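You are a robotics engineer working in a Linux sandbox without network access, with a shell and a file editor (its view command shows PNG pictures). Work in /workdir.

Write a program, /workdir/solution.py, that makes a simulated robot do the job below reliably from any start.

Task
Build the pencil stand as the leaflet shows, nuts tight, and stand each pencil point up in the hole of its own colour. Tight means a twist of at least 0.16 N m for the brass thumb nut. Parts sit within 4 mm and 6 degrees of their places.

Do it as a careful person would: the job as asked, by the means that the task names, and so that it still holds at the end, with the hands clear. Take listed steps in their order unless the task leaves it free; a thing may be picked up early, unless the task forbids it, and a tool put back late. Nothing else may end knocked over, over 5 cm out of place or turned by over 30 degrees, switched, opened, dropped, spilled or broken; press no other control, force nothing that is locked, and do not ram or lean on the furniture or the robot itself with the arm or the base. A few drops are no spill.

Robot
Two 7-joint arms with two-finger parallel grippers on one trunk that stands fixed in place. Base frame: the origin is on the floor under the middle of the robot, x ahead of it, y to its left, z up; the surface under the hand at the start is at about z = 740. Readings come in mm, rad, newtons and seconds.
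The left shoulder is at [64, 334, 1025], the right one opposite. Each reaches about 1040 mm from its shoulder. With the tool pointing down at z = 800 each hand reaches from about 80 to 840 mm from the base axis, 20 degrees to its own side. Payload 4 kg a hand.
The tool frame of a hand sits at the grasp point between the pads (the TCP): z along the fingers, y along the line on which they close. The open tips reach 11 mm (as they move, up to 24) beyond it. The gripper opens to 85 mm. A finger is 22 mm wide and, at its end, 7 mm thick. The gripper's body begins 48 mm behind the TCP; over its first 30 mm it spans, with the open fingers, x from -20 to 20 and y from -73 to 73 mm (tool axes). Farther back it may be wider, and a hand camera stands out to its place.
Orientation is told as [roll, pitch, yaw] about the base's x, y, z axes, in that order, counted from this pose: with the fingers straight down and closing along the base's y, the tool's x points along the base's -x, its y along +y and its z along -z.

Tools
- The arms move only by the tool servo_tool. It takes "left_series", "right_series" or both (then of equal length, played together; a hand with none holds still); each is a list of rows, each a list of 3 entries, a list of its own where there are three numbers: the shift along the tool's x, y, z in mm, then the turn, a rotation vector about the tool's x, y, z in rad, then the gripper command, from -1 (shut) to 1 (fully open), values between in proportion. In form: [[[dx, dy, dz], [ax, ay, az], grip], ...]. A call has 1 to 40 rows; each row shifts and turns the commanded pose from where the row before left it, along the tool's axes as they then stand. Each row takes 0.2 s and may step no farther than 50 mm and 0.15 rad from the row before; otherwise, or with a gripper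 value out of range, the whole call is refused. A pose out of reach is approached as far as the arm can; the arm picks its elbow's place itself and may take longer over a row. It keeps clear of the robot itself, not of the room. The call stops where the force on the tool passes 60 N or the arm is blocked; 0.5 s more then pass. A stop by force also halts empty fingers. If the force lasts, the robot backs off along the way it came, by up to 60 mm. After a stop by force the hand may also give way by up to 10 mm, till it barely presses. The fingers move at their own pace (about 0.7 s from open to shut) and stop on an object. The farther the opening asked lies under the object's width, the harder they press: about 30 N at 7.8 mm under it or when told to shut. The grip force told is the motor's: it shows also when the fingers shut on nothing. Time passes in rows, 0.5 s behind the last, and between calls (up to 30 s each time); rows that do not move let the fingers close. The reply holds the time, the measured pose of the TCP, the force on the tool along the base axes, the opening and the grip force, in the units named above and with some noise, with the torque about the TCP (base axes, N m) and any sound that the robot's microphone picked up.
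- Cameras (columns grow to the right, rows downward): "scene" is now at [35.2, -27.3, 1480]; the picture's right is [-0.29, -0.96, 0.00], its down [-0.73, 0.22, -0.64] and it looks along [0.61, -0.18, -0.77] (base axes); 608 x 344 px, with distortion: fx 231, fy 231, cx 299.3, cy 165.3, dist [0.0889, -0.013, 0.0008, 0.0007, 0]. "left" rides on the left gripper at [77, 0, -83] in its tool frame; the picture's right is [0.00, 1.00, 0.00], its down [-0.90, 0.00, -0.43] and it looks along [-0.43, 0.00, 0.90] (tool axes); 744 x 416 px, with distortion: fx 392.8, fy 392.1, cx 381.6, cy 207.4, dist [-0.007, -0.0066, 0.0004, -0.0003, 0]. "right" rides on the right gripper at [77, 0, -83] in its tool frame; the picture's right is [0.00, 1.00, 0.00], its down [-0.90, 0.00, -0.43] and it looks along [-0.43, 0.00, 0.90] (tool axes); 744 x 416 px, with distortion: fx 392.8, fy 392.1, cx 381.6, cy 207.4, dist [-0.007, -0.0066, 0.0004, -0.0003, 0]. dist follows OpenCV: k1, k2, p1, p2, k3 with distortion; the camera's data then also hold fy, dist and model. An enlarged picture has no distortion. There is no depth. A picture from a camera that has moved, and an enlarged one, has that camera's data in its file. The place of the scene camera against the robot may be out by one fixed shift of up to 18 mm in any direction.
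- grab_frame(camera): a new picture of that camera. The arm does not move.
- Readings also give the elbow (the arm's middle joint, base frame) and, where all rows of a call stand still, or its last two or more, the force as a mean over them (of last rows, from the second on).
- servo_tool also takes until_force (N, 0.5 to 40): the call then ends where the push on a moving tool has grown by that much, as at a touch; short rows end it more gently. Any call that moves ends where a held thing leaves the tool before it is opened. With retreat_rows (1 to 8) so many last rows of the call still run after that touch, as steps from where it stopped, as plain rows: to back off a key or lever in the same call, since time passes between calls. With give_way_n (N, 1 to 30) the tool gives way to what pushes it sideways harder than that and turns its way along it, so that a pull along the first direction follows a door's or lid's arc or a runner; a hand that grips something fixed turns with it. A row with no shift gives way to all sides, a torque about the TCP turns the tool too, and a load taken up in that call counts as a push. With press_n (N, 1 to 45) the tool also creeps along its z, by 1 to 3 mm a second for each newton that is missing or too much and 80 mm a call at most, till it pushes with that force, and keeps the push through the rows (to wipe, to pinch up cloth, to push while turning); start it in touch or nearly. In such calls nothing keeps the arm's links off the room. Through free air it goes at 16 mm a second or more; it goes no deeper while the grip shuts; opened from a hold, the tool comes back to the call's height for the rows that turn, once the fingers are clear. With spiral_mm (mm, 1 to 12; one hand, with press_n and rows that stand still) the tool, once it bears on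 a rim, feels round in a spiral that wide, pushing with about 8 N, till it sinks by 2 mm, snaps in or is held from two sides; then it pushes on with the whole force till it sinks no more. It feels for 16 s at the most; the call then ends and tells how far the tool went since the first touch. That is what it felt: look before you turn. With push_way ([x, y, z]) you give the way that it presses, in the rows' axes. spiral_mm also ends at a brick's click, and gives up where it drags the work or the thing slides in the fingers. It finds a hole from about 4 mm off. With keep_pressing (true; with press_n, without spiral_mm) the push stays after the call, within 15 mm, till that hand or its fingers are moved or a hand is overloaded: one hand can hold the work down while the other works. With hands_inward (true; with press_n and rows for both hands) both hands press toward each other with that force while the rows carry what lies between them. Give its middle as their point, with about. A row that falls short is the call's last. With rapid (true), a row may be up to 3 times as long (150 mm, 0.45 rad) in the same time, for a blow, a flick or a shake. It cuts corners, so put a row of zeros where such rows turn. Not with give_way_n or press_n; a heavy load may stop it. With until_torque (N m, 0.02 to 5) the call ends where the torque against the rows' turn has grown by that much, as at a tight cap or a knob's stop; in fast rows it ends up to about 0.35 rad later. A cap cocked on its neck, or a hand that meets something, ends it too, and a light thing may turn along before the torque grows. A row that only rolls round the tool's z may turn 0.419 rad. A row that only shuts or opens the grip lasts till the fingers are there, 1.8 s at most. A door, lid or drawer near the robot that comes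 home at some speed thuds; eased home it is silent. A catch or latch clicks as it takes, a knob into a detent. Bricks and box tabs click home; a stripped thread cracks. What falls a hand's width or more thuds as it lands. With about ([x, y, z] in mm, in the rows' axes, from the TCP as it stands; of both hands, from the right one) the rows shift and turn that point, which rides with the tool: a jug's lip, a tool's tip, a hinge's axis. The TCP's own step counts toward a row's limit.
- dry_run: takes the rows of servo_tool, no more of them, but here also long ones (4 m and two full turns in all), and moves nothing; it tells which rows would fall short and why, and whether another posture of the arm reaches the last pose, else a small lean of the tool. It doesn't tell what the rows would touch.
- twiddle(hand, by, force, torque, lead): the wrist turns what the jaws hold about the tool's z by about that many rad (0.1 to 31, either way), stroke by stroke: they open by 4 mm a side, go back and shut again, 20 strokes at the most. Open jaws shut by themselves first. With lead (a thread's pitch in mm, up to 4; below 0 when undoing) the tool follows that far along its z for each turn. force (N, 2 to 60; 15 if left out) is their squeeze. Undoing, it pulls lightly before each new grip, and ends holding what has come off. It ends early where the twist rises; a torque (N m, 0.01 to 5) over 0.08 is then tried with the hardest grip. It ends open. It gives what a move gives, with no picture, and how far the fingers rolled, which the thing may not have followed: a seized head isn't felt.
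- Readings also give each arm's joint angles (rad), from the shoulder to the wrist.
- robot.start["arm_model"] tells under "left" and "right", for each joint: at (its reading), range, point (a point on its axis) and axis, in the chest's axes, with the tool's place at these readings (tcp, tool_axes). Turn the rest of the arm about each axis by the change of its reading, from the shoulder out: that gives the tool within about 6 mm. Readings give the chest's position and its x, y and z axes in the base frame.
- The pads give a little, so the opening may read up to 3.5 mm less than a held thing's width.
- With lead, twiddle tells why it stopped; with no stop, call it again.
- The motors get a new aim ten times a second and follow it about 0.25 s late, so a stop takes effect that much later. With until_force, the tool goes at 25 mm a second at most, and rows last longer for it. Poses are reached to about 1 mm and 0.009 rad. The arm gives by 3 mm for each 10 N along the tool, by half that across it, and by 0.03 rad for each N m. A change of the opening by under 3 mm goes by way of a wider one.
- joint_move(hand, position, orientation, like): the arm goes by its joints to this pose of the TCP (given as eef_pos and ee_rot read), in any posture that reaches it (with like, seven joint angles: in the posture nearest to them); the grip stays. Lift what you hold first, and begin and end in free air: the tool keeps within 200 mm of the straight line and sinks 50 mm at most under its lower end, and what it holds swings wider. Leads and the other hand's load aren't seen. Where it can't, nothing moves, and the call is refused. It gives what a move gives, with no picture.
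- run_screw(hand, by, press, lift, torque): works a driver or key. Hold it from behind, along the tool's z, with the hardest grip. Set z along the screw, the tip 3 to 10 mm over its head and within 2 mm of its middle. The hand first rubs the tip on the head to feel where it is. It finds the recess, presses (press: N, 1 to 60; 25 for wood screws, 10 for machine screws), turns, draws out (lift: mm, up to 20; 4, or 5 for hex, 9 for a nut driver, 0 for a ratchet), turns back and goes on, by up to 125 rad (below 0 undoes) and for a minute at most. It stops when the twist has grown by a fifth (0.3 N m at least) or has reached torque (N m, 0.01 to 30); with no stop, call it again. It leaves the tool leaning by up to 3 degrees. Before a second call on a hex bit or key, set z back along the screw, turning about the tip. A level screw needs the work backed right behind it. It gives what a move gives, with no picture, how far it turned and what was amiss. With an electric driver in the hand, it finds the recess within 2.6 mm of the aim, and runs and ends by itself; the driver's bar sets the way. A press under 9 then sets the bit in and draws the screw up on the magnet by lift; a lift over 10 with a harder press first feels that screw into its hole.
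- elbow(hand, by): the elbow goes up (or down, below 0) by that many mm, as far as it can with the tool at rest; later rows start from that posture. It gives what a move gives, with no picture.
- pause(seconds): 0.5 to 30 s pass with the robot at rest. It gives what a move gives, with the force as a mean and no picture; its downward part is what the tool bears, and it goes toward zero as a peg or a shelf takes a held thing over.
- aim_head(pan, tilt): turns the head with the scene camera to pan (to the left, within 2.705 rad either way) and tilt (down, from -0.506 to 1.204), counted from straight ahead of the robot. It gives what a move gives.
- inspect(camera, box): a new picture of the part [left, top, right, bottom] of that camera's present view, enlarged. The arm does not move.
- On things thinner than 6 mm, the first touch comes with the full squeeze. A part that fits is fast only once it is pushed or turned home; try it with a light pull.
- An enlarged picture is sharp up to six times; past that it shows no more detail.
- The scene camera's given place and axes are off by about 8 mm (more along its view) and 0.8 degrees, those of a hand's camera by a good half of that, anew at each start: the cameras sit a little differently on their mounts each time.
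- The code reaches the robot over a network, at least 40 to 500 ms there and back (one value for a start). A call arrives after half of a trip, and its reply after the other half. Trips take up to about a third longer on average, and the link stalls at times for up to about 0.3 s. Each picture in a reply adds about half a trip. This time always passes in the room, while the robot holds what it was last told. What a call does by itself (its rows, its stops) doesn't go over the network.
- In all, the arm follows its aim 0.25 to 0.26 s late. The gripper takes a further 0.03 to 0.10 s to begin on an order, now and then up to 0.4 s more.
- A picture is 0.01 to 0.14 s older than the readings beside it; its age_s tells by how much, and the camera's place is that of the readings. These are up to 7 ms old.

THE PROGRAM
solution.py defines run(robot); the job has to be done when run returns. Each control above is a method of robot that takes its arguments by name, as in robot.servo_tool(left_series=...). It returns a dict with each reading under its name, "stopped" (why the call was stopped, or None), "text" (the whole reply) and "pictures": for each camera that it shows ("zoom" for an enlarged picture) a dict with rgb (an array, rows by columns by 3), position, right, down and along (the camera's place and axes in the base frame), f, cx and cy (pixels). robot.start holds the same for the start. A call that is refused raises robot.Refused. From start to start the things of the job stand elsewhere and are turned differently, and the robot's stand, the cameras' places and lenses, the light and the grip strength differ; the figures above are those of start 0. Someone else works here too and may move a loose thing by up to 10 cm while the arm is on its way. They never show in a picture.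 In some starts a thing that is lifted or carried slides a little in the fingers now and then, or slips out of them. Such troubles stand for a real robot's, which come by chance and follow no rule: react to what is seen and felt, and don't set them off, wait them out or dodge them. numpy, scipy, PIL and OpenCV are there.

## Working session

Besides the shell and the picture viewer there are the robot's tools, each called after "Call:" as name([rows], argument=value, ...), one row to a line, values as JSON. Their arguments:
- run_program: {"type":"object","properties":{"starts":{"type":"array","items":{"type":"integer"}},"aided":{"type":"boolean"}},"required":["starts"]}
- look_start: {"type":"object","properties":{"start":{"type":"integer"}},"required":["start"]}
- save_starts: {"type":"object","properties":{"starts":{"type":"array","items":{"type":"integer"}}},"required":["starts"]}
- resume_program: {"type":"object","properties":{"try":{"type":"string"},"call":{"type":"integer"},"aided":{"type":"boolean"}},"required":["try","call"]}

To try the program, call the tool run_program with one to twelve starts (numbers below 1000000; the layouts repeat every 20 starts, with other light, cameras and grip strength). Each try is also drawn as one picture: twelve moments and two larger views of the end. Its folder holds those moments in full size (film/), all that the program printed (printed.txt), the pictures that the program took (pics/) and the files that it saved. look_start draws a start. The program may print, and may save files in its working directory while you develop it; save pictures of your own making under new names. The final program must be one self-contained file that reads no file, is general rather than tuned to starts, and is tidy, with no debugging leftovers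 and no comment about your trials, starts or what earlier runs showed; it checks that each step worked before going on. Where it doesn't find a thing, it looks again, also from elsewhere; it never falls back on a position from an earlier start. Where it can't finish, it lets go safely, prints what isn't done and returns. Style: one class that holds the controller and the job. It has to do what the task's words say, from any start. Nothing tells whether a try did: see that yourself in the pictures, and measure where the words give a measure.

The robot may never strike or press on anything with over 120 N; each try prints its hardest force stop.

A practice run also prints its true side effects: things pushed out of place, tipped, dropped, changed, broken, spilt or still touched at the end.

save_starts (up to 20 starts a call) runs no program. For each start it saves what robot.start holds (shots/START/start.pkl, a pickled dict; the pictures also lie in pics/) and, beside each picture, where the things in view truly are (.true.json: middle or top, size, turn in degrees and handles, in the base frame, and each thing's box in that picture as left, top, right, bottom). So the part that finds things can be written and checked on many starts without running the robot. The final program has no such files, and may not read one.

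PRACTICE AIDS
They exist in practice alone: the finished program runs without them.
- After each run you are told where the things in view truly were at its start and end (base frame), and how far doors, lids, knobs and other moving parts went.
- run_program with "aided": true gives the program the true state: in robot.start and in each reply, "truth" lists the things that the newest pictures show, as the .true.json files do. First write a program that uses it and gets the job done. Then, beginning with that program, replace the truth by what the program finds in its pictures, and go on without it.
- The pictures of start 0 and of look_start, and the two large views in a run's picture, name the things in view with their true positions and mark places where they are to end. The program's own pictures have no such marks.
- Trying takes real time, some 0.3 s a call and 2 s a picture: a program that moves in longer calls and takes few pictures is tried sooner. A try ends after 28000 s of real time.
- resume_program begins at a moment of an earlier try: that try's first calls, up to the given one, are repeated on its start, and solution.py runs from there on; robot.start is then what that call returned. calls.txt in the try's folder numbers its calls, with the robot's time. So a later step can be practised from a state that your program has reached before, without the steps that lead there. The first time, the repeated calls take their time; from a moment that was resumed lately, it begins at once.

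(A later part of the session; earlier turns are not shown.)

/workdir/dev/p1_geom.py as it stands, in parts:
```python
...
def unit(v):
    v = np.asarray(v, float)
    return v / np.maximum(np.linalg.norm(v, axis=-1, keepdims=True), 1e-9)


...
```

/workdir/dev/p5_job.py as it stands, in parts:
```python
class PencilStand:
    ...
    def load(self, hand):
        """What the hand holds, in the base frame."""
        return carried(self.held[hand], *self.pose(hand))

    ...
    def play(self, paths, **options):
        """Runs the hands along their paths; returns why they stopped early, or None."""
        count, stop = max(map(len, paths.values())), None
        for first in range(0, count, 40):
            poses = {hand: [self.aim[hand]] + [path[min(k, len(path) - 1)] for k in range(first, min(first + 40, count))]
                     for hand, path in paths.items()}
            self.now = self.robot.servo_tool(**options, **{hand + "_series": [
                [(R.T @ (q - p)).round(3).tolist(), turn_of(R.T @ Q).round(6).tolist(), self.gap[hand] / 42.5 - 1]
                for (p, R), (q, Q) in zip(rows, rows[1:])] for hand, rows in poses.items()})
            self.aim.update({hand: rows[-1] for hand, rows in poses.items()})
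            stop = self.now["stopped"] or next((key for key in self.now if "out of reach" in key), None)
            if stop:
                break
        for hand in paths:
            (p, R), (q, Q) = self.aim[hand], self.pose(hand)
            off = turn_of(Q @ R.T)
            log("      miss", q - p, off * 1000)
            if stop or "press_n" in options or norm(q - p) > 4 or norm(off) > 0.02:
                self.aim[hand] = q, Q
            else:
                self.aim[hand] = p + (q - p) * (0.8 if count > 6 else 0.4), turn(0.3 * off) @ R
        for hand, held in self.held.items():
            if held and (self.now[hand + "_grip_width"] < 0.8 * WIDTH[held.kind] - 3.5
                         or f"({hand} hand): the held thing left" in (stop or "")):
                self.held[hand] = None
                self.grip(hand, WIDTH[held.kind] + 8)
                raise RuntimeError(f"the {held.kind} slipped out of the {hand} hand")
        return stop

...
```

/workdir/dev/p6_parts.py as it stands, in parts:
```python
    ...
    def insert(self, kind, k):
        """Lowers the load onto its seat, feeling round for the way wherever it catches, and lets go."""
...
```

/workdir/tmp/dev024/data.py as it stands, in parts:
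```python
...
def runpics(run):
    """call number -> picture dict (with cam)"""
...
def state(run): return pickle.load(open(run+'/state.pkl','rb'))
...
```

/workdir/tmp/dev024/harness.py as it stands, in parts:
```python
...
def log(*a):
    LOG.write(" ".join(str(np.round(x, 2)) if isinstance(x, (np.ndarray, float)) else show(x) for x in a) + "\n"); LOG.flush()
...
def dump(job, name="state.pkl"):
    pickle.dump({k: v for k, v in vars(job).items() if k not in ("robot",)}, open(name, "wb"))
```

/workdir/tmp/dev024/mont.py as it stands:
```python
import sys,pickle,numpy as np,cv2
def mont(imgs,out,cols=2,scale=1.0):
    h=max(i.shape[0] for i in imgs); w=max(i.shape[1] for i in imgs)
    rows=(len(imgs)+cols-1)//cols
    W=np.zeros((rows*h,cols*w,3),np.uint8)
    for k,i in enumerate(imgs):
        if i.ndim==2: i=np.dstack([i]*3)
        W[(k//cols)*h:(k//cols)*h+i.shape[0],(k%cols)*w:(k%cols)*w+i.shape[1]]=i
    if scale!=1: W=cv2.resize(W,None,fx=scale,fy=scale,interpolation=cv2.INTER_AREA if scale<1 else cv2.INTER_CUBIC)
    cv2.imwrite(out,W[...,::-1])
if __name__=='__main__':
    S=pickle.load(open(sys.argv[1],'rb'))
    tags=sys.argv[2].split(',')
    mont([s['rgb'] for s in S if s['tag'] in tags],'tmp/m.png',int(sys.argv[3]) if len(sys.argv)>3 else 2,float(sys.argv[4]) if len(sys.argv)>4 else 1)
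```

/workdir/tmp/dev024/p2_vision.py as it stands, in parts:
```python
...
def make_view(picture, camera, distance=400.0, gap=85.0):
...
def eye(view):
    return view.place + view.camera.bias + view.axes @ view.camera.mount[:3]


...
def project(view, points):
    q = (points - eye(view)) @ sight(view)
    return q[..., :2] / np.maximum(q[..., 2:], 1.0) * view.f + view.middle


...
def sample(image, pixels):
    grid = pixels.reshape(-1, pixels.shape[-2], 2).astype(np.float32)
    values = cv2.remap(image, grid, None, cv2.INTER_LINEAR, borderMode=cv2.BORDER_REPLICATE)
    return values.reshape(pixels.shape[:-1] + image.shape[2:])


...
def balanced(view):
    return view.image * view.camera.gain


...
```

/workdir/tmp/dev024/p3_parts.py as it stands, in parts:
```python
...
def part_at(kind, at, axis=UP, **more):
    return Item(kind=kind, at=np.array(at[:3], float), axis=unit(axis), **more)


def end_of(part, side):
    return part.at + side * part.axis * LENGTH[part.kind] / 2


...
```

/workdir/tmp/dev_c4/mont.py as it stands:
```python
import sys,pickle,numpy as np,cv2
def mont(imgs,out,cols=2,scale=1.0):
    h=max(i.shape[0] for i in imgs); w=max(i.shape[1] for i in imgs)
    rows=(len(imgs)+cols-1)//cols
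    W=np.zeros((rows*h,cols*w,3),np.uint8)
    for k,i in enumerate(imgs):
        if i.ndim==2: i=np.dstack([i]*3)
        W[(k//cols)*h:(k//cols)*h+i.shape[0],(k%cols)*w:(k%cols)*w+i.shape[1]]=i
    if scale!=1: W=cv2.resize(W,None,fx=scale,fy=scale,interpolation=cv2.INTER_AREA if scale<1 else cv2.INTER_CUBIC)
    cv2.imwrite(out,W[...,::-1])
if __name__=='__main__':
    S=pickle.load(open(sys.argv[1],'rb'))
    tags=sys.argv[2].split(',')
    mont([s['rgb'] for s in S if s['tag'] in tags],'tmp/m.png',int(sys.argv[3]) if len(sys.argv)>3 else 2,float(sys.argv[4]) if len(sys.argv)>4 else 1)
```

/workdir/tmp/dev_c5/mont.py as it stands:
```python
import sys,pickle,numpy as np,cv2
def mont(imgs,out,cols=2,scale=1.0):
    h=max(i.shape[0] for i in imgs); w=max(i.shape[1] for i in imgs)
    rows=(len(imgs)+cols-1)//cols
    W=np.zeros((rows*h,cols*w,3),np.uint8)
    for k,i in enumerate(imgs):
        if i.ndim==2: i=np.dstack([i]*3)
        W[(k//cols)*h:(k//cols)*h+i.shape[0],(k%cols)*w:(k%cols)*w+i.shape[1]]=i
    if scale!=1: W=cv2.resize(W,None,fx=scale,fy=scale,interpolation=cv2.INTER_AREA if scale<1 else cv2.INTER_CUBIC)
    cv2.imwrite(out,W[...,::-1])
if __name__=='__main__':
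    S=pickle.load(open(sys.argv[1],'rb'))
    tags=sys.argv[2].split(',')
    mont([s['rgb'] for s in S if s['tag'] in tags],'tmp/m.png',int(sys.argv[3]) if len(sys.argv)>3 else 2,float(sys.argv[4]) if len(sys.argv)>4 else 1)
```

```bash
cd /workdir; awk '/^> attempt \[cup, 0, 0\]/{p=1} /^> attempt \[pencil/{p=0} p' runs/026_start64/log.txt | grep -E '^(> attempt|EXAMINED|< gripping|HELD|SEEN|DROP|! attempt|< set_down|STAND|FOUND|> insert|> set_down|REFUTED)|held thing left' | sed 's/ T=\[[^]]*\]//; s/ j=\[[^]]*\]//; s/servo_tool //' | cut -c1-170 | head -90
```

```text
> attempt [cup, 0, 0] 
EXAMINED <cup [731.3  22.3 760.4] [ 0.999 -0.048  0.014] 0.79> 0.84 739.86 [0.88, 0.99, 1.00]
< gripping [[754.58  21.17 773.87], R(z=[ 0.26 -0.01 -0.97],x=[ 0.96 -0.05  0.26]), 52.00, <cup [731.3  22.3 761.6] [ 0.999 -0.048  0.014] 0.79>]
SEEN <cup [730.2  21.6 761.6] [ 0.999 -0.048  0.014] 0.79> 0.78 [-1.09 -0.64 -0.  ]
HELD <cup [-25.6   0.    6.8] [0.97  0.001 0.245] 0.79>
> set_down [[<cup [410.  60. 761.] [ 0.5   -0.866 -0.   ] 0>, <cup [410.  60. 761.] [ 0.766 -0.643 -0.   ] 0>, <cup [410.  60. 761.] [ 0.94  -0.342 -0.   ] 0>]] 
DROP <cup [546.6  41.  799.9] [ 0.975 -0.22   0.001] 0.79>
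! attempt the cup slipped out of the right hand (test)
> attempt [cup, 0, 1] 
FOUND STAND 0.9 0.65 [ 565.05 -200.13  825.01    2.17]
EXAMINED <cup [541.4  30.9 768.9] [-0.999  0.049 -0.013] 0.79> 0.85 748.38 [0.84, 1.00, 1.00]
< gripping [[507.24  32.61 785.83], R(z=[ 0.42 -0.02 -0.91],x=[ 0.91 -0.04  0.42]), 52.00, <cup [541.4  30.9 769.6] [-0.999  0.049 -0.013] 0.79>]
SEEN <cup [540.9  30.7 769.6] [-0.999  0.049 -0.013] 0.79> 0.75 [-0.54 -0.25 -0.  ]
! attempt the cup slipped out of the right hand
> attempt [cup, 0, 2] 
FOUND STAND 0.9 0.63 [ 565.15 -200.21  825.      2.17]
EXAMINED <cup [533.2  17.6 768.5] [-0.999  0.047 -0.016] 0.72> 0.77 747.84 [0.86, 1.00, 1.00]
< gripping [[499.01  19.22 785.86], R(z=[ 0.42 -0.02 -0.91],x=[ 0.91 -0.04  0.42]), 52.00, <cup [533.2  17.6 769.7] [-0.999  0.047 -0.016] 0.72>]
SEEN <cup [532.6  17.3 769.7] [-0.999  0.047 -0.016] 0.72> 0.74 [-0.64 -0.32 -0.  ]
HELD <cup [23.8  0.  29.6] [-0.911 -0.    -0.411] 0.72>
> insert [cup, 0] 
! attempt the cup cannot be seated in this grip
> attempt [cup, 0, 3] 
> set_down [[<cup [410.   60.  782.5] [0. 0. 1.] 0>, <cup [410.  60. 761.] [ 0.5   -0.866 -0.   ] 0>, <cup [410.  60. 761.] [ 0.766 -0.643 -0.   ] 0>, <cup [410.  60. 761
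< set_down <cup [410.  60. 761.] [ 0.5   -0.866 -0.   ] 0>
FOUND STAND 0.9 0.62 [ 565.14 -200.02  824.98    2.17]
EXAMINED <cup [410.1  60.5 760.5] [ 0.495 -0.869  0.004] 0.73> 0.82 740.36 [0.93, 0.81, 0.96]
< gripping [[429.49  26.56 770.02], R(z=[-0.41  0.71 -0.57],x=[-0.28  0.5   0.82]), 52.00, <cup [410.1  60.5 761.1] [ 0.495 -0.869  0.004] 0.73>]
SEEN <cup [410.2  60.1 761.1] [ 0.495 -0.869  0.004] 0.73> 0.87 [ 0.06 -0.36 -0.  ]
HELD <cup [13.9  0.  36.2] [-0.572  0.003 -0.82 ] 0.73>
> insert [cup, 0] 
! attempt the cup cannot be seated in this grip
> attempt [cup, 0, 4] 
> set_down [[<cup [ 390.  -100.   782.5] [0. 0. 1.] 0>, <cup [ 390. -100.  761.] [ 0.174 -0.985 -0.   ] 0>, <cup [ 390. -100.  761.] [-0.5    0.866 -0.   ] 0>, <cup [ 390
< set_down <cup [ 390.  -100.   782.5] [0. 0. 1.] 0>
FOUND STAND 0.9 0.61 [ 565.07 -199.91  824.97    2.17]
EXAMINED <cup [ 388.5 -100.7  782.3] [ 0.  0. -1.] 0.68> 0.94 739.83 [0.85, 1.00, 0.99]
< gripping [[394.99 -96.26 766.41], R(z=[-0.53 -0.36 -0.77],x=[ 0.63  0.43 -0.64]), 52.00, <cup [ 388.5 -100.7  783.5] [ 0.  0. -1.] 0.68>]
SEEN <cup [ 388.9 -101.1  783.5] [ 0.  0. -1.] 0.68> 1.0 [ 0.47 -0.39 -0.  ]
HELD <cup [-16.4   0.   -8.4] [0.644 0.004 0.765] 0.68>
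> set_down [[<cup [410.  60. 761.] [ 0.5   -0.866 -0.   ] 0>, <cup [410.  60. 761.] [ 0.766 -0.643 -0.   ] 0>, <cup [410.  60. 761.] [ 0.94  -0.342 -0.   ] 0>]] 
< set_down <cup [410.  60. 761.] [ 0.94  -0.342 -0.   ] 0>
EXAMINED <cup [411.6  57.2 760.8] [ 0.938 -0.347  0.014] 0> 0.81 740.19 [0.84, 0.82, 1.00]
< gripping [[446.66  44.22 772.74], R(z=[-0.66  0.25 -0.71],x=[ 0.66 -0.25 -0.71]), 52.00, <cup [411.6  57.2 761.5] [ 0.938 -0.347  0.014] 0>]
SEEN <cup [413.   56.2 761.5] [ 0.938 -0.347  0.013] 0> 0.88 [ 1.36 -0.96 -0.  ]
HELD <cup [-18.8   0.   35.2] [ 0.7    0.003 -0.714] 0>
> insert [cup, 0] 
  #462 t=1108.3 {'right_series': 16} right p=[454.8, 33.9, 920.1] F=[0.0, -0.5, 3.3] w=0.0 ff=31.3 {'stopped': 'stopped in row 7 (right hand): the held thing left the too
! attempt the cup slipped out of the right hand
> attempt [cup, 0, 5] 
FOUND STAND 0.9 0.62 [ 565.24 -200.18  824.96    2.17]
EXAMINED <cup [525.4  24.5 768.3] [-0.999  0.027 -0.025] 0.72> 0.8 747.27 [0.83, 1.00, 1.00]
< gripping [[493.69  25.38 780.52], R(z=[ 0.42 -0.01 -0.91],x=[ 0.91 -0.02  0.42]), 52.00, <cup [525.4  24.5 770. ] [-0.999  0.027 -0.025] 0.72>]
SEEN <cup [524.8  24.1 770. ] [-0.999  0.027 -0.025] 0.72> 0.66 [-0.55 -0.47 -0.  ]
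HELD <cup [24.2  0.  23.6] [-0.916 -0.002 -0.402] 0.72>
> set_down [[<cup [390.  60. 761.] [ 0.5   -0.866 -0.   ] 0>, <cup [390.  60. 761.] [ 0.94  -0.342 -0.   ] 0>]] 
! attempt the cup slipped out of the right hand
> attempt [cup, 0, 6] 
FOUND STAND 0.9 0.64 [ 565.3  -200.29  824.94    2.17]
EXAMINED <cup [396.7  36.2 760.5] [-0.688  0.726  0.013] 0.74> 0.83 739.94 [0.86, 0.90, 1.00]
< gripping [[372.11  62.05 777.71], R(z=[ 0.34 -0.36 -0.87],x=[-0.6   0.63 -0.5 ]), 52.00, <cup [396.7  36.2 761.5] [-0.688  0.726  0.013] 0.74>]
SEEN <cup [396.2  36.4 761.5] [-0.688  0.726  0.013] 0.74> 0.91 [-0.45  0.22  0.  ]
HELD <cup [-21.8   0.   33.1] [ 0.862 -0.003 -0.506] 0.74>
> insert [cup, 0] 
STAND 0.0 [0. 0. 0. 0.]
FOUND STAND 0.81 0.42 [ 565.58 -199.88  824.93    2.17]
STAND 0.0 [0. 0. 0. 0.]
FOUND STAND 0.8 0.47 [ 565.64 -200.02  824.92    2.17]
STAND 0.0 [0. 0. 0. 0.]
FOUND STAND 0.8 0.53 [ 565.08 -200.23  824.91    2.17]
! attempt the stand does not show clearly
> attempt [cup, 0, 7] 
> set_down [[<cup [ 390.  -100.   782.5] [0. 0. 1.] 0>, <cup [ 390. -100.  761.] [ 0.174 -0.985 -0.   ] 0>, <cup [ 390. -100.  761.] [-0.5    0.866 -0.   ] 0>, <cup [ 390
< set_down <cup [ 390. -100.  761.] [-0.5    0.866 -0.   ] 0>
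FOUND STAND 0.9 0.57 [ 565.42 -199.93  824.89    2.17]
EXAMINED <cup [ 393.1 -101.4  761.1] [-0.502  0.865  0.024] 0.73> 0.86 740.05 [0.95, 0.80, 1.00]
< gripping [[373.94 -68.36 772.4 ], R(z=[ 0.38 -0.66 -0.64],x=[-0.32  0.56 -0.77]), 52.00, <cup [ 393.1 -101.4  761.9] [-0.502  0.865  0.024] 0.73>]
SEEN <cup [ 393.6 -102.4  761.9] [-0.502  0.865  0.024] 0.73> 0.61 [ 0.42 -1.01  0.01]
HELD <cup [-15.7   0.   35.6] [ 0.625 -0.001 -0.78 ] 0.73>
> insert [cup, 0] 
! attempt the cup cannot be seated in this grip
> set_down [[<cup [410.   60.  782.5] [0. 0. 1.] 0>, <cup [410.  60. 761.] [ 0.5   -0.866 -0.   ] 0>, <cup [410.  60. 761.] [ 0.766 -0.643 -0.   ] 0>, <cup [410.  60. 761
< set_down <cup [410.   60.  782.5] [0. 0. 1.] 0>
```

```bash
cd /workdir; awk '/^> attempt \[cup, 0, 0\]/{p=1} /^> attempt \[cup, 0, 3/{p=0} p' runs/026_start68/log.txt | grep -E '^(> attempt|EXAMINED|< gripping|HELD|SEEN|DROP|! attempt|< set_down|STAND|FOUND|> insert|> set_down|REFUTED|[<>] shov|\[<)|held thing left' | sed 's/ T=\[[^]]*\]//; s/ j=\[[^]]*\]//; s/servo_tool //' | cut -c1-270 | head -50; grep -c '^> shove' runs/026*/log.txt; awk '/^> attempt \[cup, 0, 1\]/{p=1} /^> attempt \[pencil/{p=0} p' runs/026_start60/log.txt | grep -E '^(> attempt|EXAMINED|< gripping|HELD|SEEN|DROP|! attempt|< set_down|STAND|FOUND|> insert|> set_down|REFUTED)|held thing left' | cut -c1-170 | head -40
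```

```text
> attempt [cup, 0, 0] 
EXAMINED <cup [722.5  67.5 783.8] [0. 0. 1.] 0.66> 0.68 741.27 [1.00, 1.00, 1.00]
< gripping [[718.96  65.21 836.58], R(z=[ 0.22  0.14 -0.97],x=[0.81 0.52 0.26]), 52.00, <cup [722.5  67.5 783.3] [0. 0. 1.] 0.66>]
SEEN <cup [721.2  67.9 783.3] [0. 0. 1.] 0.66> 0.57 [-1.33  0.42  0.  ]
HELD <cup [-8.4  0.  52.5] [ 0.255  0.002 -0.967] 0.66>
> insert [cup, 0] 
DROP <cup [ 658.7 -143.9  876.6] [ 0.    -0.002  1.   ] 0.66>
! attempt the cup slipped out of the right hand (test)
> attempt [cup, 0, 1] 
FOUND STAND 0.91 0.56 [ 645.74 -185.61  824.79    2.52]
[<cup [ 730.4 -101.5  776.7] [ 0.462  0.484 -0.743] 0.14>, <nut [ 445.2 -137.9  750.2] [ 0.033 -0.076  0.997] 0.46>, <nut [369.  -46.9 750.6] [0.035 0.017 0.999] 0.44>]
EXAMINED <cup [ 734.1 -108.2  760.3] [0.2   0.979 0.03 ] 0.48> 0.59 739.03 [0.92, 0.77, 0.93]
> shove [<cup [ 734.1 -108.2  762. ] [0.2   0.979 0.03 ] 0.48>] 
> shoving [<cup [ 734.1 -108.2  762. ] [0.2   0.979 0.03 ] 0.48>] 
! attempt the cup cannot be gripped or pushed where it is
> attempt [cup, 0, 2] 
FOUND STAND 0.9 0.56 [ 645.3  -185.55  824.78    2.52]
[<cup [ 730.9 -103.   767.4] [ 0.378  0.872 -0.312] 0.17>, <nut [372.1 -30.4 769.4] [0.207 0.104 0.973] 0.38>, <nut [371.3 -48.1 750.4] [ 0.197 -0.202  0.959] 0.37>]
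EXAMINED <cup [ 734.  -108.2  760.4] [0.2   0.979 0.033] 0.66> 0.74 738.97 [0.93, 0.95, 0.91]
> shove [<cup [ 734.  -108.2  762.2] [0.2   0.979 0.033] 0.66>] 
> shoving [<cup [ 734.  -108.2  762.2] [0.2   0.979 0.033] 0.66>] 
! attempt the cup cannot be gripped or pushed where it is
runs/026_start60/log.txt:1
runs/026_start61/log.txt:0
runs/026_start62/log.txt:0
runs/026_start63/log.txt:0
runs/026_start64/log.txt:0
runs/026_start65/log.txt:0
runs/026_start66/log.txt:0
runs/026_start67/log.txt:0
runs/026_start68/log.txt:7
runs/026_start69/log.txt:2
runs/026_start70/log.txt:0
runs/026_start71/log.txt:0
> attempt [cup, 0, 1] 
FOUND STAND 0.89 0.65 [ 613.97 -210.95  823.84    4.2 ]
EXAMINED <cup [ 729.1 -138.6  760.3] [-0.78   0.626 -0.006] 0.69> 0.75 740.02 [0.85, 0.97, 1.00]
EXAMINED <cup [ 760.9 -174.3  759.8] [-0.795  0.606  0.001] 0.73> 0.77 739.74 [0.86, 1.00, 1.00]
< gripping [[ 740.65 -158.84  772.17], R(z=[-0.07  0.05 -1.  ],x=[ 0.79 -0.6  -0.09]), 47.00, <cup [ 760.9 -174.3  759.9] [-0.795  0.606  0.001] 0.73>]
SEEN <cup [ 759.8 -174.3  759.9] [-0.795  0.606  0.001] 0.73> 0.69 [-1.09 -0.07 -0.  ]
HELD <cup [25.8  0.  10.9] [-0.996 -0.001  0.088] 0.73>
> set_down [[<cup [430.  40. 761.] [ 0.5   -0.866 -0.   ] 0>]] 
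< set_down <cup [430.  40. 761.] [ 0.5   -0.866 -0.   ] 0>
EXAMINED <cup [428.3  40.9 760. ] [-0.512  0.859  0.005] 0.76> 0.81 739.77 [0.92, 0.93, 1.00]
< gripping [[409.13  72.92 771.  ], R(z=[ 0.36 -0.61 -0.71],x=[-0.36  0.61 -0.71]), 52.00, <cup [428.3  40.9 760. ] [-0.512  0.859  0.005] 0.76>]
SEEN <cup [429.3  39.7 760. ] [-0.512  0.859  0.005] 0.76> 0.57 [ 1.07 -1.18  0.  ]
HELD <cup [-19.9   0.   31.4] [ 0.708 -0.001 -0.707] 0.76>
> insert [cup, 0] 
! attempt the cup cannot be seated in this grip
> attempt [cup, 0, 2] 
> set_down [[<cup [430.   40.  782.5] [0. 0. 1.] 0>, <cup [430.  40. 761.] [ 0.5   -0.866 -0.   ] 0>, <cup [430.   40.  782.5] [-0. -0. -1.] 0>]] 
< set_down <cup [430.  40. 761.] [ 0.5   -0.866 -0.   ] 0>
FOUND STAND 0.89 0.63 [ 613.85 -210.8   823.83    4.2 ]
EXAMINED <cup [432.5  41.5 759.7] [ 0.491 -0.871  0.013] 0.75> 0.83 739.16 [0.93, 0.84, 1.00]
< gripping [[451.7    7.46 769.55], R(z=[-0.4   0.71 -0.57],x=[-0.28  0.5   0.82]), 52.00, <cup [432.5  41.5 760.4] [ 0.491 -0.871  0.013] 0.75>]
SEEN <cup [432.   41.5 760.4] [ 0.491 -0.871  0.013] 0.75> 0.89 [-0.54  0.04 -0.  ]
HELD <cup [14.5  0.  36.9] [-0.566 -0.002 -0.825] 0.75>
> insert [cup, 0] 
STAND 0.57 [ 0.17 -2.37 -0.   -0.79]
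STAND 0.58 [ 0.79 -0.91 -0.    0.3 ]
```

```bash
cd /workdir; cat dev/p3_parts.py
```

```text
# Every part is a cylinder: its kind, its middle (at), and an axis toward the end that belongs on top.

def part_at(kind, at, axis=UP, **more):
    return Item(kind=kind, at=np.array(at[:3], float), axis=unit(axis), **more)


def end_of(part, side):
    return part.at + side * part.axis * LENGTH[part.kind] / 2


def underside(part):
    upright, collar = abs(part.axis[2]), NUT_COLLAR * (part.kind == "nut" and part.axis[2] > 0.95)
    return part.at[2] - collar - upright * LENGTH[part.kind] / 2 - math.sqrt(max(1 - upright ** 2, 0)) * RADIUS[part.kind]


def standing_on(kind, foot, **more):
    return part_at(kind, foot - underside(part_at(kind, np.zeros(3))) * UP, **more)


def carried(part, p, R):
    moved = altered(part, at=p + R @ part.at, axis=R @ part.axis)
    if part.kind == "ring":
        moved.red = R @ part.red
    return moved


def in_tool(part, p, R):
    return carried(part, -R.T @ p, R.T)


def across(axis):
    u = unit(np.cross(axis, [0.3, 0.5, 0.1]))
    return u, np.cross(axis, u)


def distance_to(part, points):
    along = (points - part.at) @ part.axis
    side = np.linalg.norm(points - part.at - along[..., None] * part.axis, axis=-1) - RADIUS[part.kind]
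    end = np.abs(along) - LENGTH[part.kind] / 2
    return np.hypot(np.maximum(side, 0), np.maximum(end, 0)) + np.minimum(np.maximum(side, end), 0)


def surface(part):
    radius, length = RADIUS[part.kind], LENGTH[part.kind]
    u, v = across(part.axis)
    hoops = [(radius, h) for h in np.linspace(-length / 2, length / 2, 2 + int(length / 7))]
    hoops += [(r, side * length / 2) for r in np.arange(radius - 7, 0, -7) for side in (-1, 1)]
    return np.vstack([part.at + h * part.axis + around(0, r, np.linspace(0, 2 * math.pi, 7 + int(r)))[:, :2] @ [u, v]
                      for r, h in hoops])


def silhouette(part, origin):
    """Points and tangents of a part's outline as seen from origin."""
    at, axis, radius, length = part.at, part.axis, RADIUS[part.kind], LENGTH[part.kind]
    height = (origin - at) @ axis
    u = unit(origin - at - height * axis)
    v = np.cross(axis, u)
    limb = math.acos(min(radius / max((origin - at) @ u, 1e-3), 0.99))
    steps = np.linspace(-0.95, 0.95, 24)[:, None]
    cone = PENCIL_CONE * (part.kind == "pencil")
    points, tangents = [], []
    for side in (-1, 1):
        rim = radius * (math.cos(limb) * u + side * math.sin(limb) * v)
        points.append(at + rim + (steps * (length - cone) - cone) / 2 * axis)
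        tangents.append(np.tile(side * axis, (len(steps), 1)))
        facing = side * height > length / 2
        angles = math.pi + steps * (math.pi - limb) if facing else steps * limb
        if side < 0 or not cone:
            points.append(end_of(part, side) + radius * (np.cos(angles) * u + np.sin(angles) * v))
            tangents.append((np.cos(angles) * v - np.sin(angles) * u) * (side if facing else -side))
    for side in (-1, 1) if cone else ():
        flank = cone * axis - side * radius * v
        points.append(end_of(part, 1) - (0.55 + 0.4 * steps[::3]) * flank)
        tangents.append(np.tile(side * unit(flank), (len(points[-1]), 1)))
    return np.vstack(points), np.vstack(tangents)


def looks_like(kind, colours):
    r, g, b = np.moveaxis(colours + 2.0, -1, 0)
    if kind == "nut":
        glare = (g > 185) & (g > 0.97 * r) & (g - b > 9)
        return glare | (g - b > 0.36 * r) & (g > 0.55 * r) & (g < 1.05 * r) & (r > 35)
    if kind == "spacer":
        return (r - g > 0.0014 * r * r - 0.02 * r) & (g > 0.48 * r) & (b - g < 0.06 * r) & (g - b < 4 + 0.6 * (r - g)) & (r < 140)
    if kind == "cup":
        return (2 * g - r - b > 0.02 * g + 0.0018 * g * g) & (np.abs(b - 0.94 * g) < 0.2 * g + 2) & (r < 1.12 * g) & (g < 105)
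    if kind == "board":
        return (r > 1.08 * g) & (r < 1.4 * g) & (g > 1.12 * b) & (g < 1.55 * b) & (r > 100)
    if kind == "leaflet":
        return (r > 0.97 * g) & (r < 1.18 * b) & (g > 95)
    if kind == "table":
        return (r > 0.8 * g) & (r < 0.97 * g) & (np.abs(b - g) < 0.09 * g) & (g > 75)
    return (r > 1.6 * g) & (np.abs(g - b) < 0.13 * r) & (r > 40)


def tidy(mask, close, least):
    """Fills gaps narrower than close and drops what is narrower than least (in pixels)."""
    mask = mask.astype(np.uint8)
    for operation, size in ((cv2.MORPH_CLOSE, close), (cv2.MORPH_OPEN, least)):
        mask = cv2.morphologyEx(mask, operation, cv2.getStructuringElement(cv2.MORPH_ELLIPSE, (int(size) | 1,) * 2))
    return mask


def mask_of(view, kind, least=9.0):
    scale = view.f / view.distance
    return tidy(looks_like(kind, balanced(view)), 3 * scale, least * scale)


def votes_for(views, kind, points, least=9.0, hidden=()):
    """For each point: in how many views it has the kind's colour, and in how many it shows at all."""
    votes, shown = np.zeros((2,) + points.shape[:-1])
    for view in views:
        pixels = project(view, points)
        visible = shows(covered(view, hidden), pixels)
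        votes += visible * sample(mask_of(view, kind, least), pixels)
        shown += visible
    return votes, shown


def lookalikes(kind, part):
    """What of a known part could pass for another of this kind: all of it, or some of the ring's painted fields."""
    if part.kind != "ring":
        return [surface(part) * 1.2 - part.at * 0.2] * (part.kind == kind)
    spread = np.radians([-19, 0, 19])
    return [np.vstack([around(end_of(part, 1), r, bearing(part.red) - k * math.pi / 6 + spread) for r in (41, 74)])
            for k, paint in enumerate(PAINTS.values()) if looks_like(kind, np.outer([0.6, 1], paint)).any()]


def behind(view, things, z):
    """The view without those of the things that rise above the height z."""
    return covered(view, [points[points[:, 2] > z - 4] for points in map(surface, things) if points[:, 2].max() > z])


def blobs(mask):
    labels, _ = ndimage.label(mask)
    return [labels == k for k in 1 + np.argsort(-np.bincount(labels.ravel())[1:])[:12]]


def fit_part(views, part, shift, tilt, reaches):
    """The part moved onto the edges in the views, and the share of its outline that lies on them."""
    if part.kind == "ring":
        lean = swing(UP, part.axis)
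        x, share = fit_wheel_edges(views, "ring", np.r_[end_of(part, 1), bearing(part.red @ turn(lean)), lean[:2]],
                                   np.r_[np.broadcast_to(shift, 3), 0.05, tilt, tilt], reaches=reaches)
        R = turn(np.r_[x[4:], 0])
        return altered(part, at=x[:3] - 4 * R[:, 2], axis=R[:, 2], red=R @ level(x[3])), share
    u, v = across(part.axis)

    def posed(x):
        return altered(part, at=x[:3], axis=unit(part.axis + x[3] * u + x[4] * v))

    def off_lacquer(inner, outer):
        painted = (np.arange(len(inner)) < 72)[:, None]
        return contrast(inner, outer) * (1 - 0.7 * painted) + 80 * painted * (
            colour_gap(outer, part.lacquer) - colour_gap(inner, part.lacquer))

    x, share = fit_outline(views, lambda x, view: silhouette(posed(x), eye(view)), np.r_[part.at, 0, 0],
                           np.r_[np.broadcast_to(shift, 3), tilt, tilt], reaches,
                           off_lacquer if part.kind == "pencil" else contrast)
    return posed(x), share


def turned_to_fit(views, base, parts):
    """The base's pose, turned by whole pockets until the parts on it (in its own frame) are where they show."""
    def agreement(pose):
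        return sum(fit_part(views, carried(part, pose[:3], turn(pose[3] * UP)), 0.3, 1e-3, (0.6,))[1] for part in parts)

    return max((base + [0, 0, 0, k * math.pi / 6] for k in range(12)), key=agreement)


def filled(view, part):
    """The share of the part's picture that has the part's colour."""
    pixels = project(view, surface(part) * 0.8 + part.at * 0.2)[None]
    visible = shows(view, pixels)
    return float((looks_like(part.kind, sample(balanced(view), pixels)) * visible).sum() / max(visible.sum(), 1))


def in_sight(view, part):
    return np.mean(shows(view, project(view, surface(part)))) > 0.8


def open_end_up(views, cup):
    """The cup with its axis toward the end that looks dark inside."""
    evidence = 0.0
    for view in views:
        facing = unit(eye(view) - cup.at) @ cup.axis
        side = math.copysign(1, facing)
        mouth = end_of(cup, side) + around(0, 10, np.arange(12))[:, :2] @ across(cup.axis)
        colours = sample(balanced(view), project(view, mouth)[None])
        evidence += facing * (np.mean(looks_like("cup", colours) & (colours[..., 1] < 45)) - 0.4)
    return part_at("cup", cup.at, cup.axis * math.copysign(1, evidence))


def collar_down(views, nut):
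    """The nut with its axis away from the face that shows the collar."""
    def support(axis):
        on_edge, shown = 0.0, 1.0
        for view, (radius, height) in product(views, ((7.0, -9.0), (3.3, -9.0), (3.3, 5.1))):
            points, tangents = [flat[:, :2] @ across(axis) for flat in circles(np.zeros(3), radius, 36)]
            points += nut.at + height * axis
            free = distance_to(nut, points + np.arange(25)[:, None, None] * unit(eye(view) - nut.at)).min(0) > 0
            *_, edges, visible = find_edges(view, points, tangents, 0.8, lambda a, b: contrast(a, b) / 2)
            on_edge, shown = on_edge + edges @ free, shown + np.sum(visible * free)
        return on_edge / shown + 0.05 * axis[2]

    return altered(nut, axis=max(nut.axis, -nut.axis, key=support))


def fit_ring(views, wheel):
    """The ring, level or not, whose painted fields lie as the views show them near the wheel's pose, with a score."""
    fields = np.vstack([around(0, r, wheel[3] + np.radians(np.arange(10, -350, -10))) for r in (47, 66)])
    paints = np.tile(np.repeat(list(PAINTS.values()), 3, 0), (2, 1))
    random, mean = np.random.default_rng(0), np.r_[wheel[:3], 0, 0, 0]
    spread = np.diag([15, 15, 20, 0.25, 0.25, 0.1]) ** 2
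    for _ in range(20):
        poses, cost = random.multivariate_normal(mean, spread, 1000), 0.0
        points = poses[:, None, :3] + fields @ Rotation.from_rotvec(-poses[:, 3:]).as_matrix()
        for view in views:
            pixels = project(view, points)
            gaps = np.minimum(colour_gap(sample(view.image, pixels) * view.camera.gain, paints), 0.6)
            cost += np.where(shows(view, pixels), gaps, 0.36).mean(1) / len(views)
        best = poses[cost.argsort()[:40]]
        mean, spread = best.mean(0), 0.3 * spread + np.cov(best.T)
    R = turn(mean[3:])
    ring, share = fit_part(views, part_at("ring", mean[:3] - 4 * R[:, 2], R[:, 2], red=R @ level(wheel[3])), 4, 0.1, (4, 2, 1, 0.6))
    return altered(ring, score=share * (cost.min() < 0.33))


def find_ring(views, centre, half):
    """The ring in a list, if the views show it within half (mm) of centre or above that."""
    for rise in (0, 55):
        sightings = [(*find_wheel(view, "ring", centre + rise * UP, half), view) for view in views]
        for _, wheel, best in sorted(sightings, key=itemgetter(0))[:-3:-1]:
            ring = fit_ring([v for v in views if v is best or in_sight(v, part_at("ring", wheel))], wheel)
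            if ring.score > 0.3:
                return [ring]
    return []


def find_parts(views, kind, centre, half, known=()):
    """The parts of a kind on which the views agree, best first, leaving out what lies in known parts."""
    if kind == "ring":
        return find_ring(views, np.r_[centre[:2], max(centre[2], TABLE + 24)], half)
    layers = np.arange(TABLE + 3, TABLE + 130, 5.0)
    grid = floor_plan(np.r_[centre[:2], 0], half, 5.0)[None] + layers[:, None, None, None] * UP
    votes, shown = votes_for(views, kind, grid, hidden=[patch for part in known for patch in lookalikes(kind, part)])
    solid = (votes >= 2) & (votes > 0.55 * shown)
    for part in known:
        solid[solid] = distance_to(part, grid[solid]) > 5
    found = []
    for blob in blobs(solid):
        points, weights = grid[blob], (votes[blob] / shown[blob]) ** 4
        if len(points) * 125 < 0.25 * math.pi * RADIUS[kind] ** 2 * LENGTH[kind]:
            break
        middle = np.average(points, 0, weights)
        axes = [level(rad(a)) for a in range(0, 180, 45)] if kind == "nut" else \
            [np.linalg.eigh(np.cov(points.T, aweights=weights))[1][:, 2]]
        guesses = [part_at(kind, middle, axis) for axis in [UP] + axes]
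        guesses += [standing_on(kind, np.r_[middle[:2], floor]) for floor in (TABLE, TABLE + 8)]
        near = [v for v in views if in_sight(v, part_at(kind, middle))]
        if len(near) < 2:
            continue
        fits = [fit_part(near, guess, 10, 0.3, (RADIUS[kind] / 2, 3, 1.5, 1)) for guess in guesses]
        part, share = max(fits, key=lambda fit: fit[1] * (1 + 0.2 * abs(fit[0].axis[2])))
        part.axis = part.axis * math.copysign(1, part.axis[2])
        part = open_end_up(near, part) if kind == "cup" else part
        part.score = share * np.mean([filled(v, part) for v in near])
        borne = underside(part) < TABLE + 40 or any(distance_to(other, part.at) < LENGTH[kind] for other in known)
        if borne and part.score > 0.1 and all(distance_to(other, part.at) > 2 for other in [*known, *found]):
            found.append(part)
    return sorted(found, key=lambda part: -part.score)


def find_flat(views, kind, z, centre, half):
    """Points of the largest level patch of the kind's colour."""
    grid = floor_plan(np.r_[centre[:2], z], half, 4.0)
    votes, shown = votes_for(views, kind, grid, 3.0)
    patch = blobs(tidy((votes >= 1) & (votes > 0.55 * shown), 7, 7))
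    if not patch:
        return np.zeros((0, 3))
    outline = cv2.boxPoints(cv2.minAreaRect(cv2.findNonZero(patch[0].astype(np.uint8))))
    return grid[cv2.fillConvexPoly(np.zeros(votes.shape, np.uint8), np.int32(np.round(outline)), 1) > 0]


def find_leaflet(views, base):
    """Points on the leaflet, which leans back from its foot."""
    grid = floor_plan(np.array([850, -150, TABLE + 2]), (200, 500), 5.0)
    votes, shown = votes_for(views, "leaflet", grid, 6.0)
    patch = blobs(tidy((votes >= 2) & (votes > 0.7 * shown) & (distance_to(base, grid) > 25), 3, 5))
    if not patch:
        return np.zeros((0, 3))
    foot = np.array([row[mask][0] for row, mask in zip(grid, patch[0]) if mask.any()])[::2]
    return np.vstack([foot + h * np.array([0.4, 0, 1]) for h in range(0, 300, 12)])
```

```bash
cd /workdir; cat tmp/t13.py | head -30; cat dev/pm.py; grep -n -B7 'EXAMINED <cup' runs/026_start64/log.txt | grep -E 'inspect|EXAM|find_parts' | cut -c1-110 | head -40; ls runs/026_start64/pics | head -8
```

```text
import sys,time; sys.path.insert(0,'dev'); sys.path.insert(0,'tmp')
from lib import *
from t7 import true_pencils
def views_of(run,calls,distance=300,gap=85):
    P=runpics(run); C=state(run)['cameras']
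    return [make_view(P[c],C[P[c]['cam']],distance,gap) for c in calls]
def scans(run):
    L=open(run+'/log.txt').read().split('> scan')[1:]
    return [[int(x) for x in re.findall(r'#(\d+) t=\S+ inspect',l.split('< scan')[0])] for l in L if '< scan' in l]
if __name__=='__main__':
  for n in (14,):
    run='runs/017_start%d'%n; V=views_of(run,scans(run)[0]); P=true_pencils(n); c=np.mean([p.at for p in P.values()],0)
    for v in V:
        t=time.time(); B=find_bars(v,c,(130,190)); print(time.time()-t, table_colour(v)*v.camera.gain)
        for b in B:
            k=min(P,key=lambda k:distance_to(P[k],b.at)); d=b.at-P[k].at
            print(k,round(b.score,2),round(d@P[k].axis),round(d@np.cross(UP,P[k].axis),1),round(abs(b.axis@P[k].axis),3),lacquer_of([v],b).round(),round(fit_ends([v],altered(b,lacquer=lacquer_of([v],b)),35)[1],2))
import sys,cv2
sys.path.insert(0,'/workdir/dev'); from mont import mont; from data import runpics
# pm.py run calls(a-b,c,..) cols scale : montage of the run's pictures (by call number)
P=runpics(sys.argv[1]); out=[]
for part in sys.argv[2].split(','):
    a,b=(part.split('-')*2)[:2]
    for n in P:
        if int(a)<=n<=int(b):
            im=P[n]['rgb']; cv2.putText(im,str(n),(5,25),0,.9,(255,255,0),2); out.append(im)
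mont(out,'/workdir/tmp/m.png',int(sys.argv[3]),float(sys.argv[4]))
690-  #290 t=0.0 inspect {'camera': 'right', 'box': [152, 40, 607, 295]} {'1.62 times; it has an f, cx and cy 
693-  #292 t=0.0 inspect {'camera': 'right', 'box': [158, 38, 608, 290]} {'1.64 times; it has an f, cx and cy 
694-< find_parts [<cup [731.3  22.3 760.4] [ 0.999 -0.048  0.012] 0.79>]
695:EXAMINED <cup [731.3  22.3 760.4] [ 0.999 -0.048  0.014] 0.79> 0.84 739.86 [0.88, 0.99, 1.00]
779-  #327 t=0.0 inspect {'camera': 'right', 'box': [153, 43, 607, 297]} {'1.63 times; it has an f, cx and cy 
782-  #329 t=0.0 inspect {'camera': 'right', 'box': [156, 41, 609, 294]} {'1.63 times; it has an f, cx and cy 
783-< find_parts [<cup [541.5  30.9 769. ] [-0.999  0.049 -0.012] 0.79>]
784:EXAMINED <cup [541.4  30.9 768.9] [-0.999  0.049 -0.013] 0.79> 0.85 748.38 [0.84, 1.00, 1.00]
855-  #361 t=0.0 inspect {'camera': 'right', 'box': [153, 40, 608, 294]} {'1.63 times; it has an f, cx and cy 
858-  #363 t=0.0 inspect {'camera': 'right', 'box': [155, 42, 605, 294]} {'1.64 times; it has an f, cx and cy 
859-< find_parts [<cup [533.2  17.6 768.5] [-0.999  0.048 -0.013] 0.72>]
860:EXAMINED <cup [533.2  17.6 768.5] [-0.999  0.047 -0.016] 0.72> 0.77 747.84 [0.86, 1.00, 1.00]
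941-  #398 t=0.0 inspect {'camera': 'right', 'box': [155, 38, 610, 292]} {'1.63 times; it has an f, cx and cy 
944-  #400 t=0.0 inspect {'camera': 'right', 'box': [153, 37, 607, 291]} {'1.63 times; it has an f, cx and cy 
945-< find_parts [<cup [410.2  60.5 760.5] [ 0.495 -0.869  0.002] 0.73>]
946:EXAMINED <cup [410.1  60.5 760.5] [ 0.495 -0.869  0.004] 0.73> 0.82 740.36 [0.93, 0.81, 0.96]
1029-  #436 t=0.0 inspect {'camera': 'right', 'box': [158, 38, 610, 291]} {'1.64 times; it has an f, cx and cy
1032-  #438 t=0.0 inspect {'camera': 'right', 'box': [155, 38, 610, 292]} {'1.63 times; it has an f, cx and cy
1033-< find_parts [<cup [ 388.5 -100.7  782.3] [ 0.002  0.003 -1.   ] 0.89>]
1034:EXAMINED <cup [ 388.5 -100.7  782.3] [ 0.  0. -1.] 0.68> 0.94 739.83 [0.85, 1.00, 0.99]
1071-  #452 t=0.0 inspect {'camera': 'right', 'box': [156, 37, 611, 292]} {'1.62 times; it has an f, cx and cy
1074-  #454 t=0.0 inspect {'camera': 'right', 'box': [154, 41, 606, 293]} {'1.64 times; it has an f, cx and cy
1075-< find_parts [<cup [408.3  54.3 766.6] [-0.712  0.559 -0.425] 0.28>]
1076:EXAMINED <cup [411.6  57.2 760.8] [ 0.938 -0.347  0.014] 0> 0.81 740.19 [0.84, 0.82, 1.00]
1153-  #488 t=0.0 inspect {'camera': 'right', 'box': [152, 42, 607, 296]} {'1.63 times; it has an f, cx and cy
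1156-  #490 t=0.0 inspect {'camera': 'right', 'box': [156, 35, 608, 288]} {'1.64 times; it has an f, cx and cy
1157-< find_parts [<cup [525.4  24.5 768.3] [-0.999  0.027 -0.024] 0.72>]
1158:EXAMINED <cup [525.4  24.5 768.3] [-0.999  0.027 -0.025] 0.72> 0.8 747.27 [0.83, 1.00, 1.00]
1237-  #523 t=0.0 inspect {'camera': 'right', 'box': [157, 41, 606, 292]} {'1.65 times; it has an f, cx and cy
1240-  #525 t=0.0 inspect {'camera': 'right', 'box': [155, 40, 607, 293]} {'1.64 times; it has an f, cx and cy
1241-< find_parts [<cup [396.7  36.2 760.5] [-0.688  0.726  0.013] 0.74>]
1242:EXAMINED <cup [396.7  36.2 760.5] [-0.688  0.726  0.013] 0.74> 0.83 739.94 [0.86, 0.90, 1.00]
1377-  #590 t=0.0 inspect {'camera': 'right', 'box': [152, 39, 604, 292]} {'1.64 times; it has an f, cx and cy
1380-  #592 t=0.0 inspect {'camera': 'right', 'box': [155, 37, 609, 291]} {'1.63 times; it has an f, cx and cy
1381-< find_parts [<cup [ 392.5 -101.3  762.2] [-0.481  0.876 -0.033] 0.73>]
1382:EXAMINED <cup [ 393.1 -101.4  761.1] [-0.502  0.865  0.024] 0.73> 0.86 740.05 [0.95, 0.80, 1.00]
000_left.json
000_left.png
000_right.json
000_right.png
000_scene.json
000_scene.png
004_zoom.json
004_zoom.png
```

```bash
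cd /workdir; python3 dev/pm.py runs/026_start64 288-292,325-329,396-400,434-438,450-454,521-525 3 0.5; cat dev/lib.py dev/data.py
```

```text
import sys,glob
exec(''.join(open(f).read() for f in sorted(glob.glob('/workdir/dev/p[1-4]*_*.py'))))
from data import *; from mont import mont
np.set_printoptions(suppress=True,linewidth=200)
import pickle,glob,json,re,numpy as np
def survey(n):
    d=[g for g in glob.glob('/workdir/runs/0*_start%d/shots.pkl'%n) if g.split('/')[-2][:3] in('009','010','011')][0]
    return pickle.load(open(d,'rb'))
def truths():
    T={}
    for l in open('/workdir/tmp/truths.txt'):
        if l.startswith('=='): n=int(l.split()[2]); T[n]=[]
        else:
            m=re.match(r'\s+([a-z ]+) (\[.*?\]) (\[.*?\]) (\S+) (\S+)',l)
            if m: T[n].append((m[1],np.array(eval(m[2])),float(m[4]),m[5]))
    return T
def start(n): return pickle.load(open('/workdir/shots/%d/start.pkl'%n,'rb'))
import cv2
def runpics(run):
    """call number -> picture dict (with cam)"""
    L=[(int(m[1]),m[2]) for m in re.finditer(r"#(\d+) t=\S+ inspect \{'camera': '(\w+)'",open(run+'/log.txt').read())]
    fs=sorted(glob.glob(run+'/pics/*_zoom.json'),key=lambda f:int(f.split('/')[-1].split('_')[0]))
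    fs=fs[len(fs)-len(L):] if len(fs)>len(L) else fs
    class Lazy(dict):
        def __missing__(s,k):
            if k=='rgb': return cv2.imread(s['file'])[...,::-1].copy()
            raise KeyError(k)
    return {n:Lazy(json.load(open(f)),cam=c,file=f[:-4]+'png') for (n,c),f in zip(L,fs)}
def state(run): return pickle.load(open(run+'/state.pkl','rb'))
def oldviews(n,tag,make_view,distance=300):
    C=pickle.load(open('/workdir/tmp/calib.pkl','rb'))[n][0]
    for c in C.values(): c.bias=np.zeros(3)
    return [make_view(s,C[s['cam']],distance) for s in survey(n) if s['tag']==tag]
```

View /workdir/tmp/m.png

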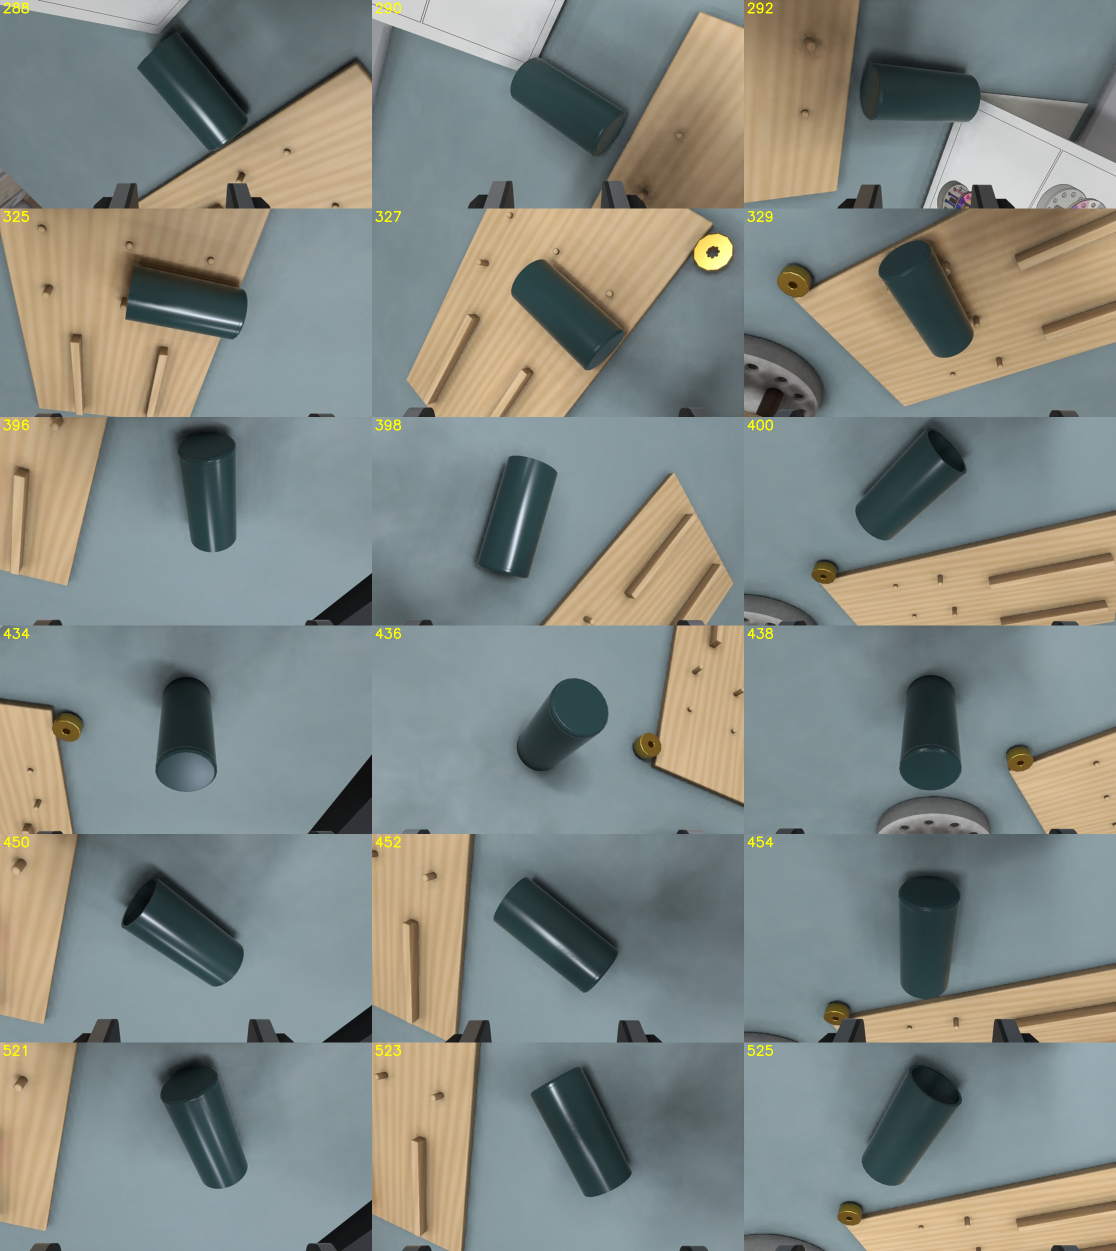

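```bash
cd /workdir; cat > tmp/t60.py <<'E'
import sys; sys.path.insert(0,'/workdir/dev'); sys.path.insert(0,'/workdir/tmp')
from lib import *
D=[]
for f in sorted(glob.glob('/workdir/runs/0*/log.txt')):
    run=f[:-8]
    if int(run.split('/')[-1][:3])<18: continue
    try: P=runpics(run); C=state(run)['cameras']
    except Exception as e: continue
    calls=None
    for l in open(f):
        if l.startswith('> examine [<cup'): calls=[]
        m=re.match(r"\s+#(\d+) t=\S+ inspect",l)
        if m and calls is not None: calls.append(int(m[1]))
        if l.startswith('EXAMINED <cup') and calls:
            v=[float(x) for x in re.findall(r'-?\d+\.\d*',l)]
            V=[make_view(P[c],C['right'],240,85) for c in calls[:3]]
            D.append((run[-11:],calls[0],part_at('cup',v[:3],v[3:6]),V)); calls=None
        if l.startswith('REFUTED'): calls=None
print(len(D), sum(abs(d[2].axis[2])<0.9 for d in D))
def disc(view,cup,side,n=64):
    u=unit(np.cross(cup.axis,eye(view)-cup.at)); w=np.cross(side*cup.axis,u); w=w*np.sign(w@(eye(view)-cup.at))
    g=np.linspace(-24,24,n); pts=end_of(cup,side)+g[None,:,None]*u-g[:,None,None]*w
    return sample(balanced(view),project(view,pts))
R=[]
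for run,c,cup,V in D:
    for i,v in enumerate(V):
        for side in (-1,1):
            f=side*unit(eye(v)-end_of(cup,side))@cup.axis
            if f>0.15: R.append((run,c,i,side,f,cup.axis[2],disc(v,cup,side,97).astype(np.float32)))
pickle.dump(R,open('/workdir/tmp/cupends.pkl','wb')); print(len(R))
E
python3 tmp/t60.py; cat > tmp/t61.py <<'E'
import sys; sys.path.insert(0,'/workdir/dev')
import pickle,cv2,numpy as np
from mont import mont
R=pickle.load(open('/workdir/tmp/cupends.pkl','rb')); out=[]; last=None
for n,(run,c,i,side,f,z,im) in enumerate(R):
    if abs(z)<0.9 or z<-0.9:
        if run.endswith('024_start71') and c>230 or run.endswith('026_start68') and c>370: continue
        im=np.clip(255*(im/130)**0.6,0,255).astype(np.uint8).copy(); cv2.putText(im,'%d'%n,(0,11),0,.4,(255,255,0),1); cv2.putText(im,'%+d %.1f'%(side,f),(0,94),0,.35,(255,255,0),1); out.append(im)
print(len(out)); mont(out,'/workdir/tmp/m.png',13,1)
E
python3 tmp/t61.py
```

```text
85 39
198
54
```

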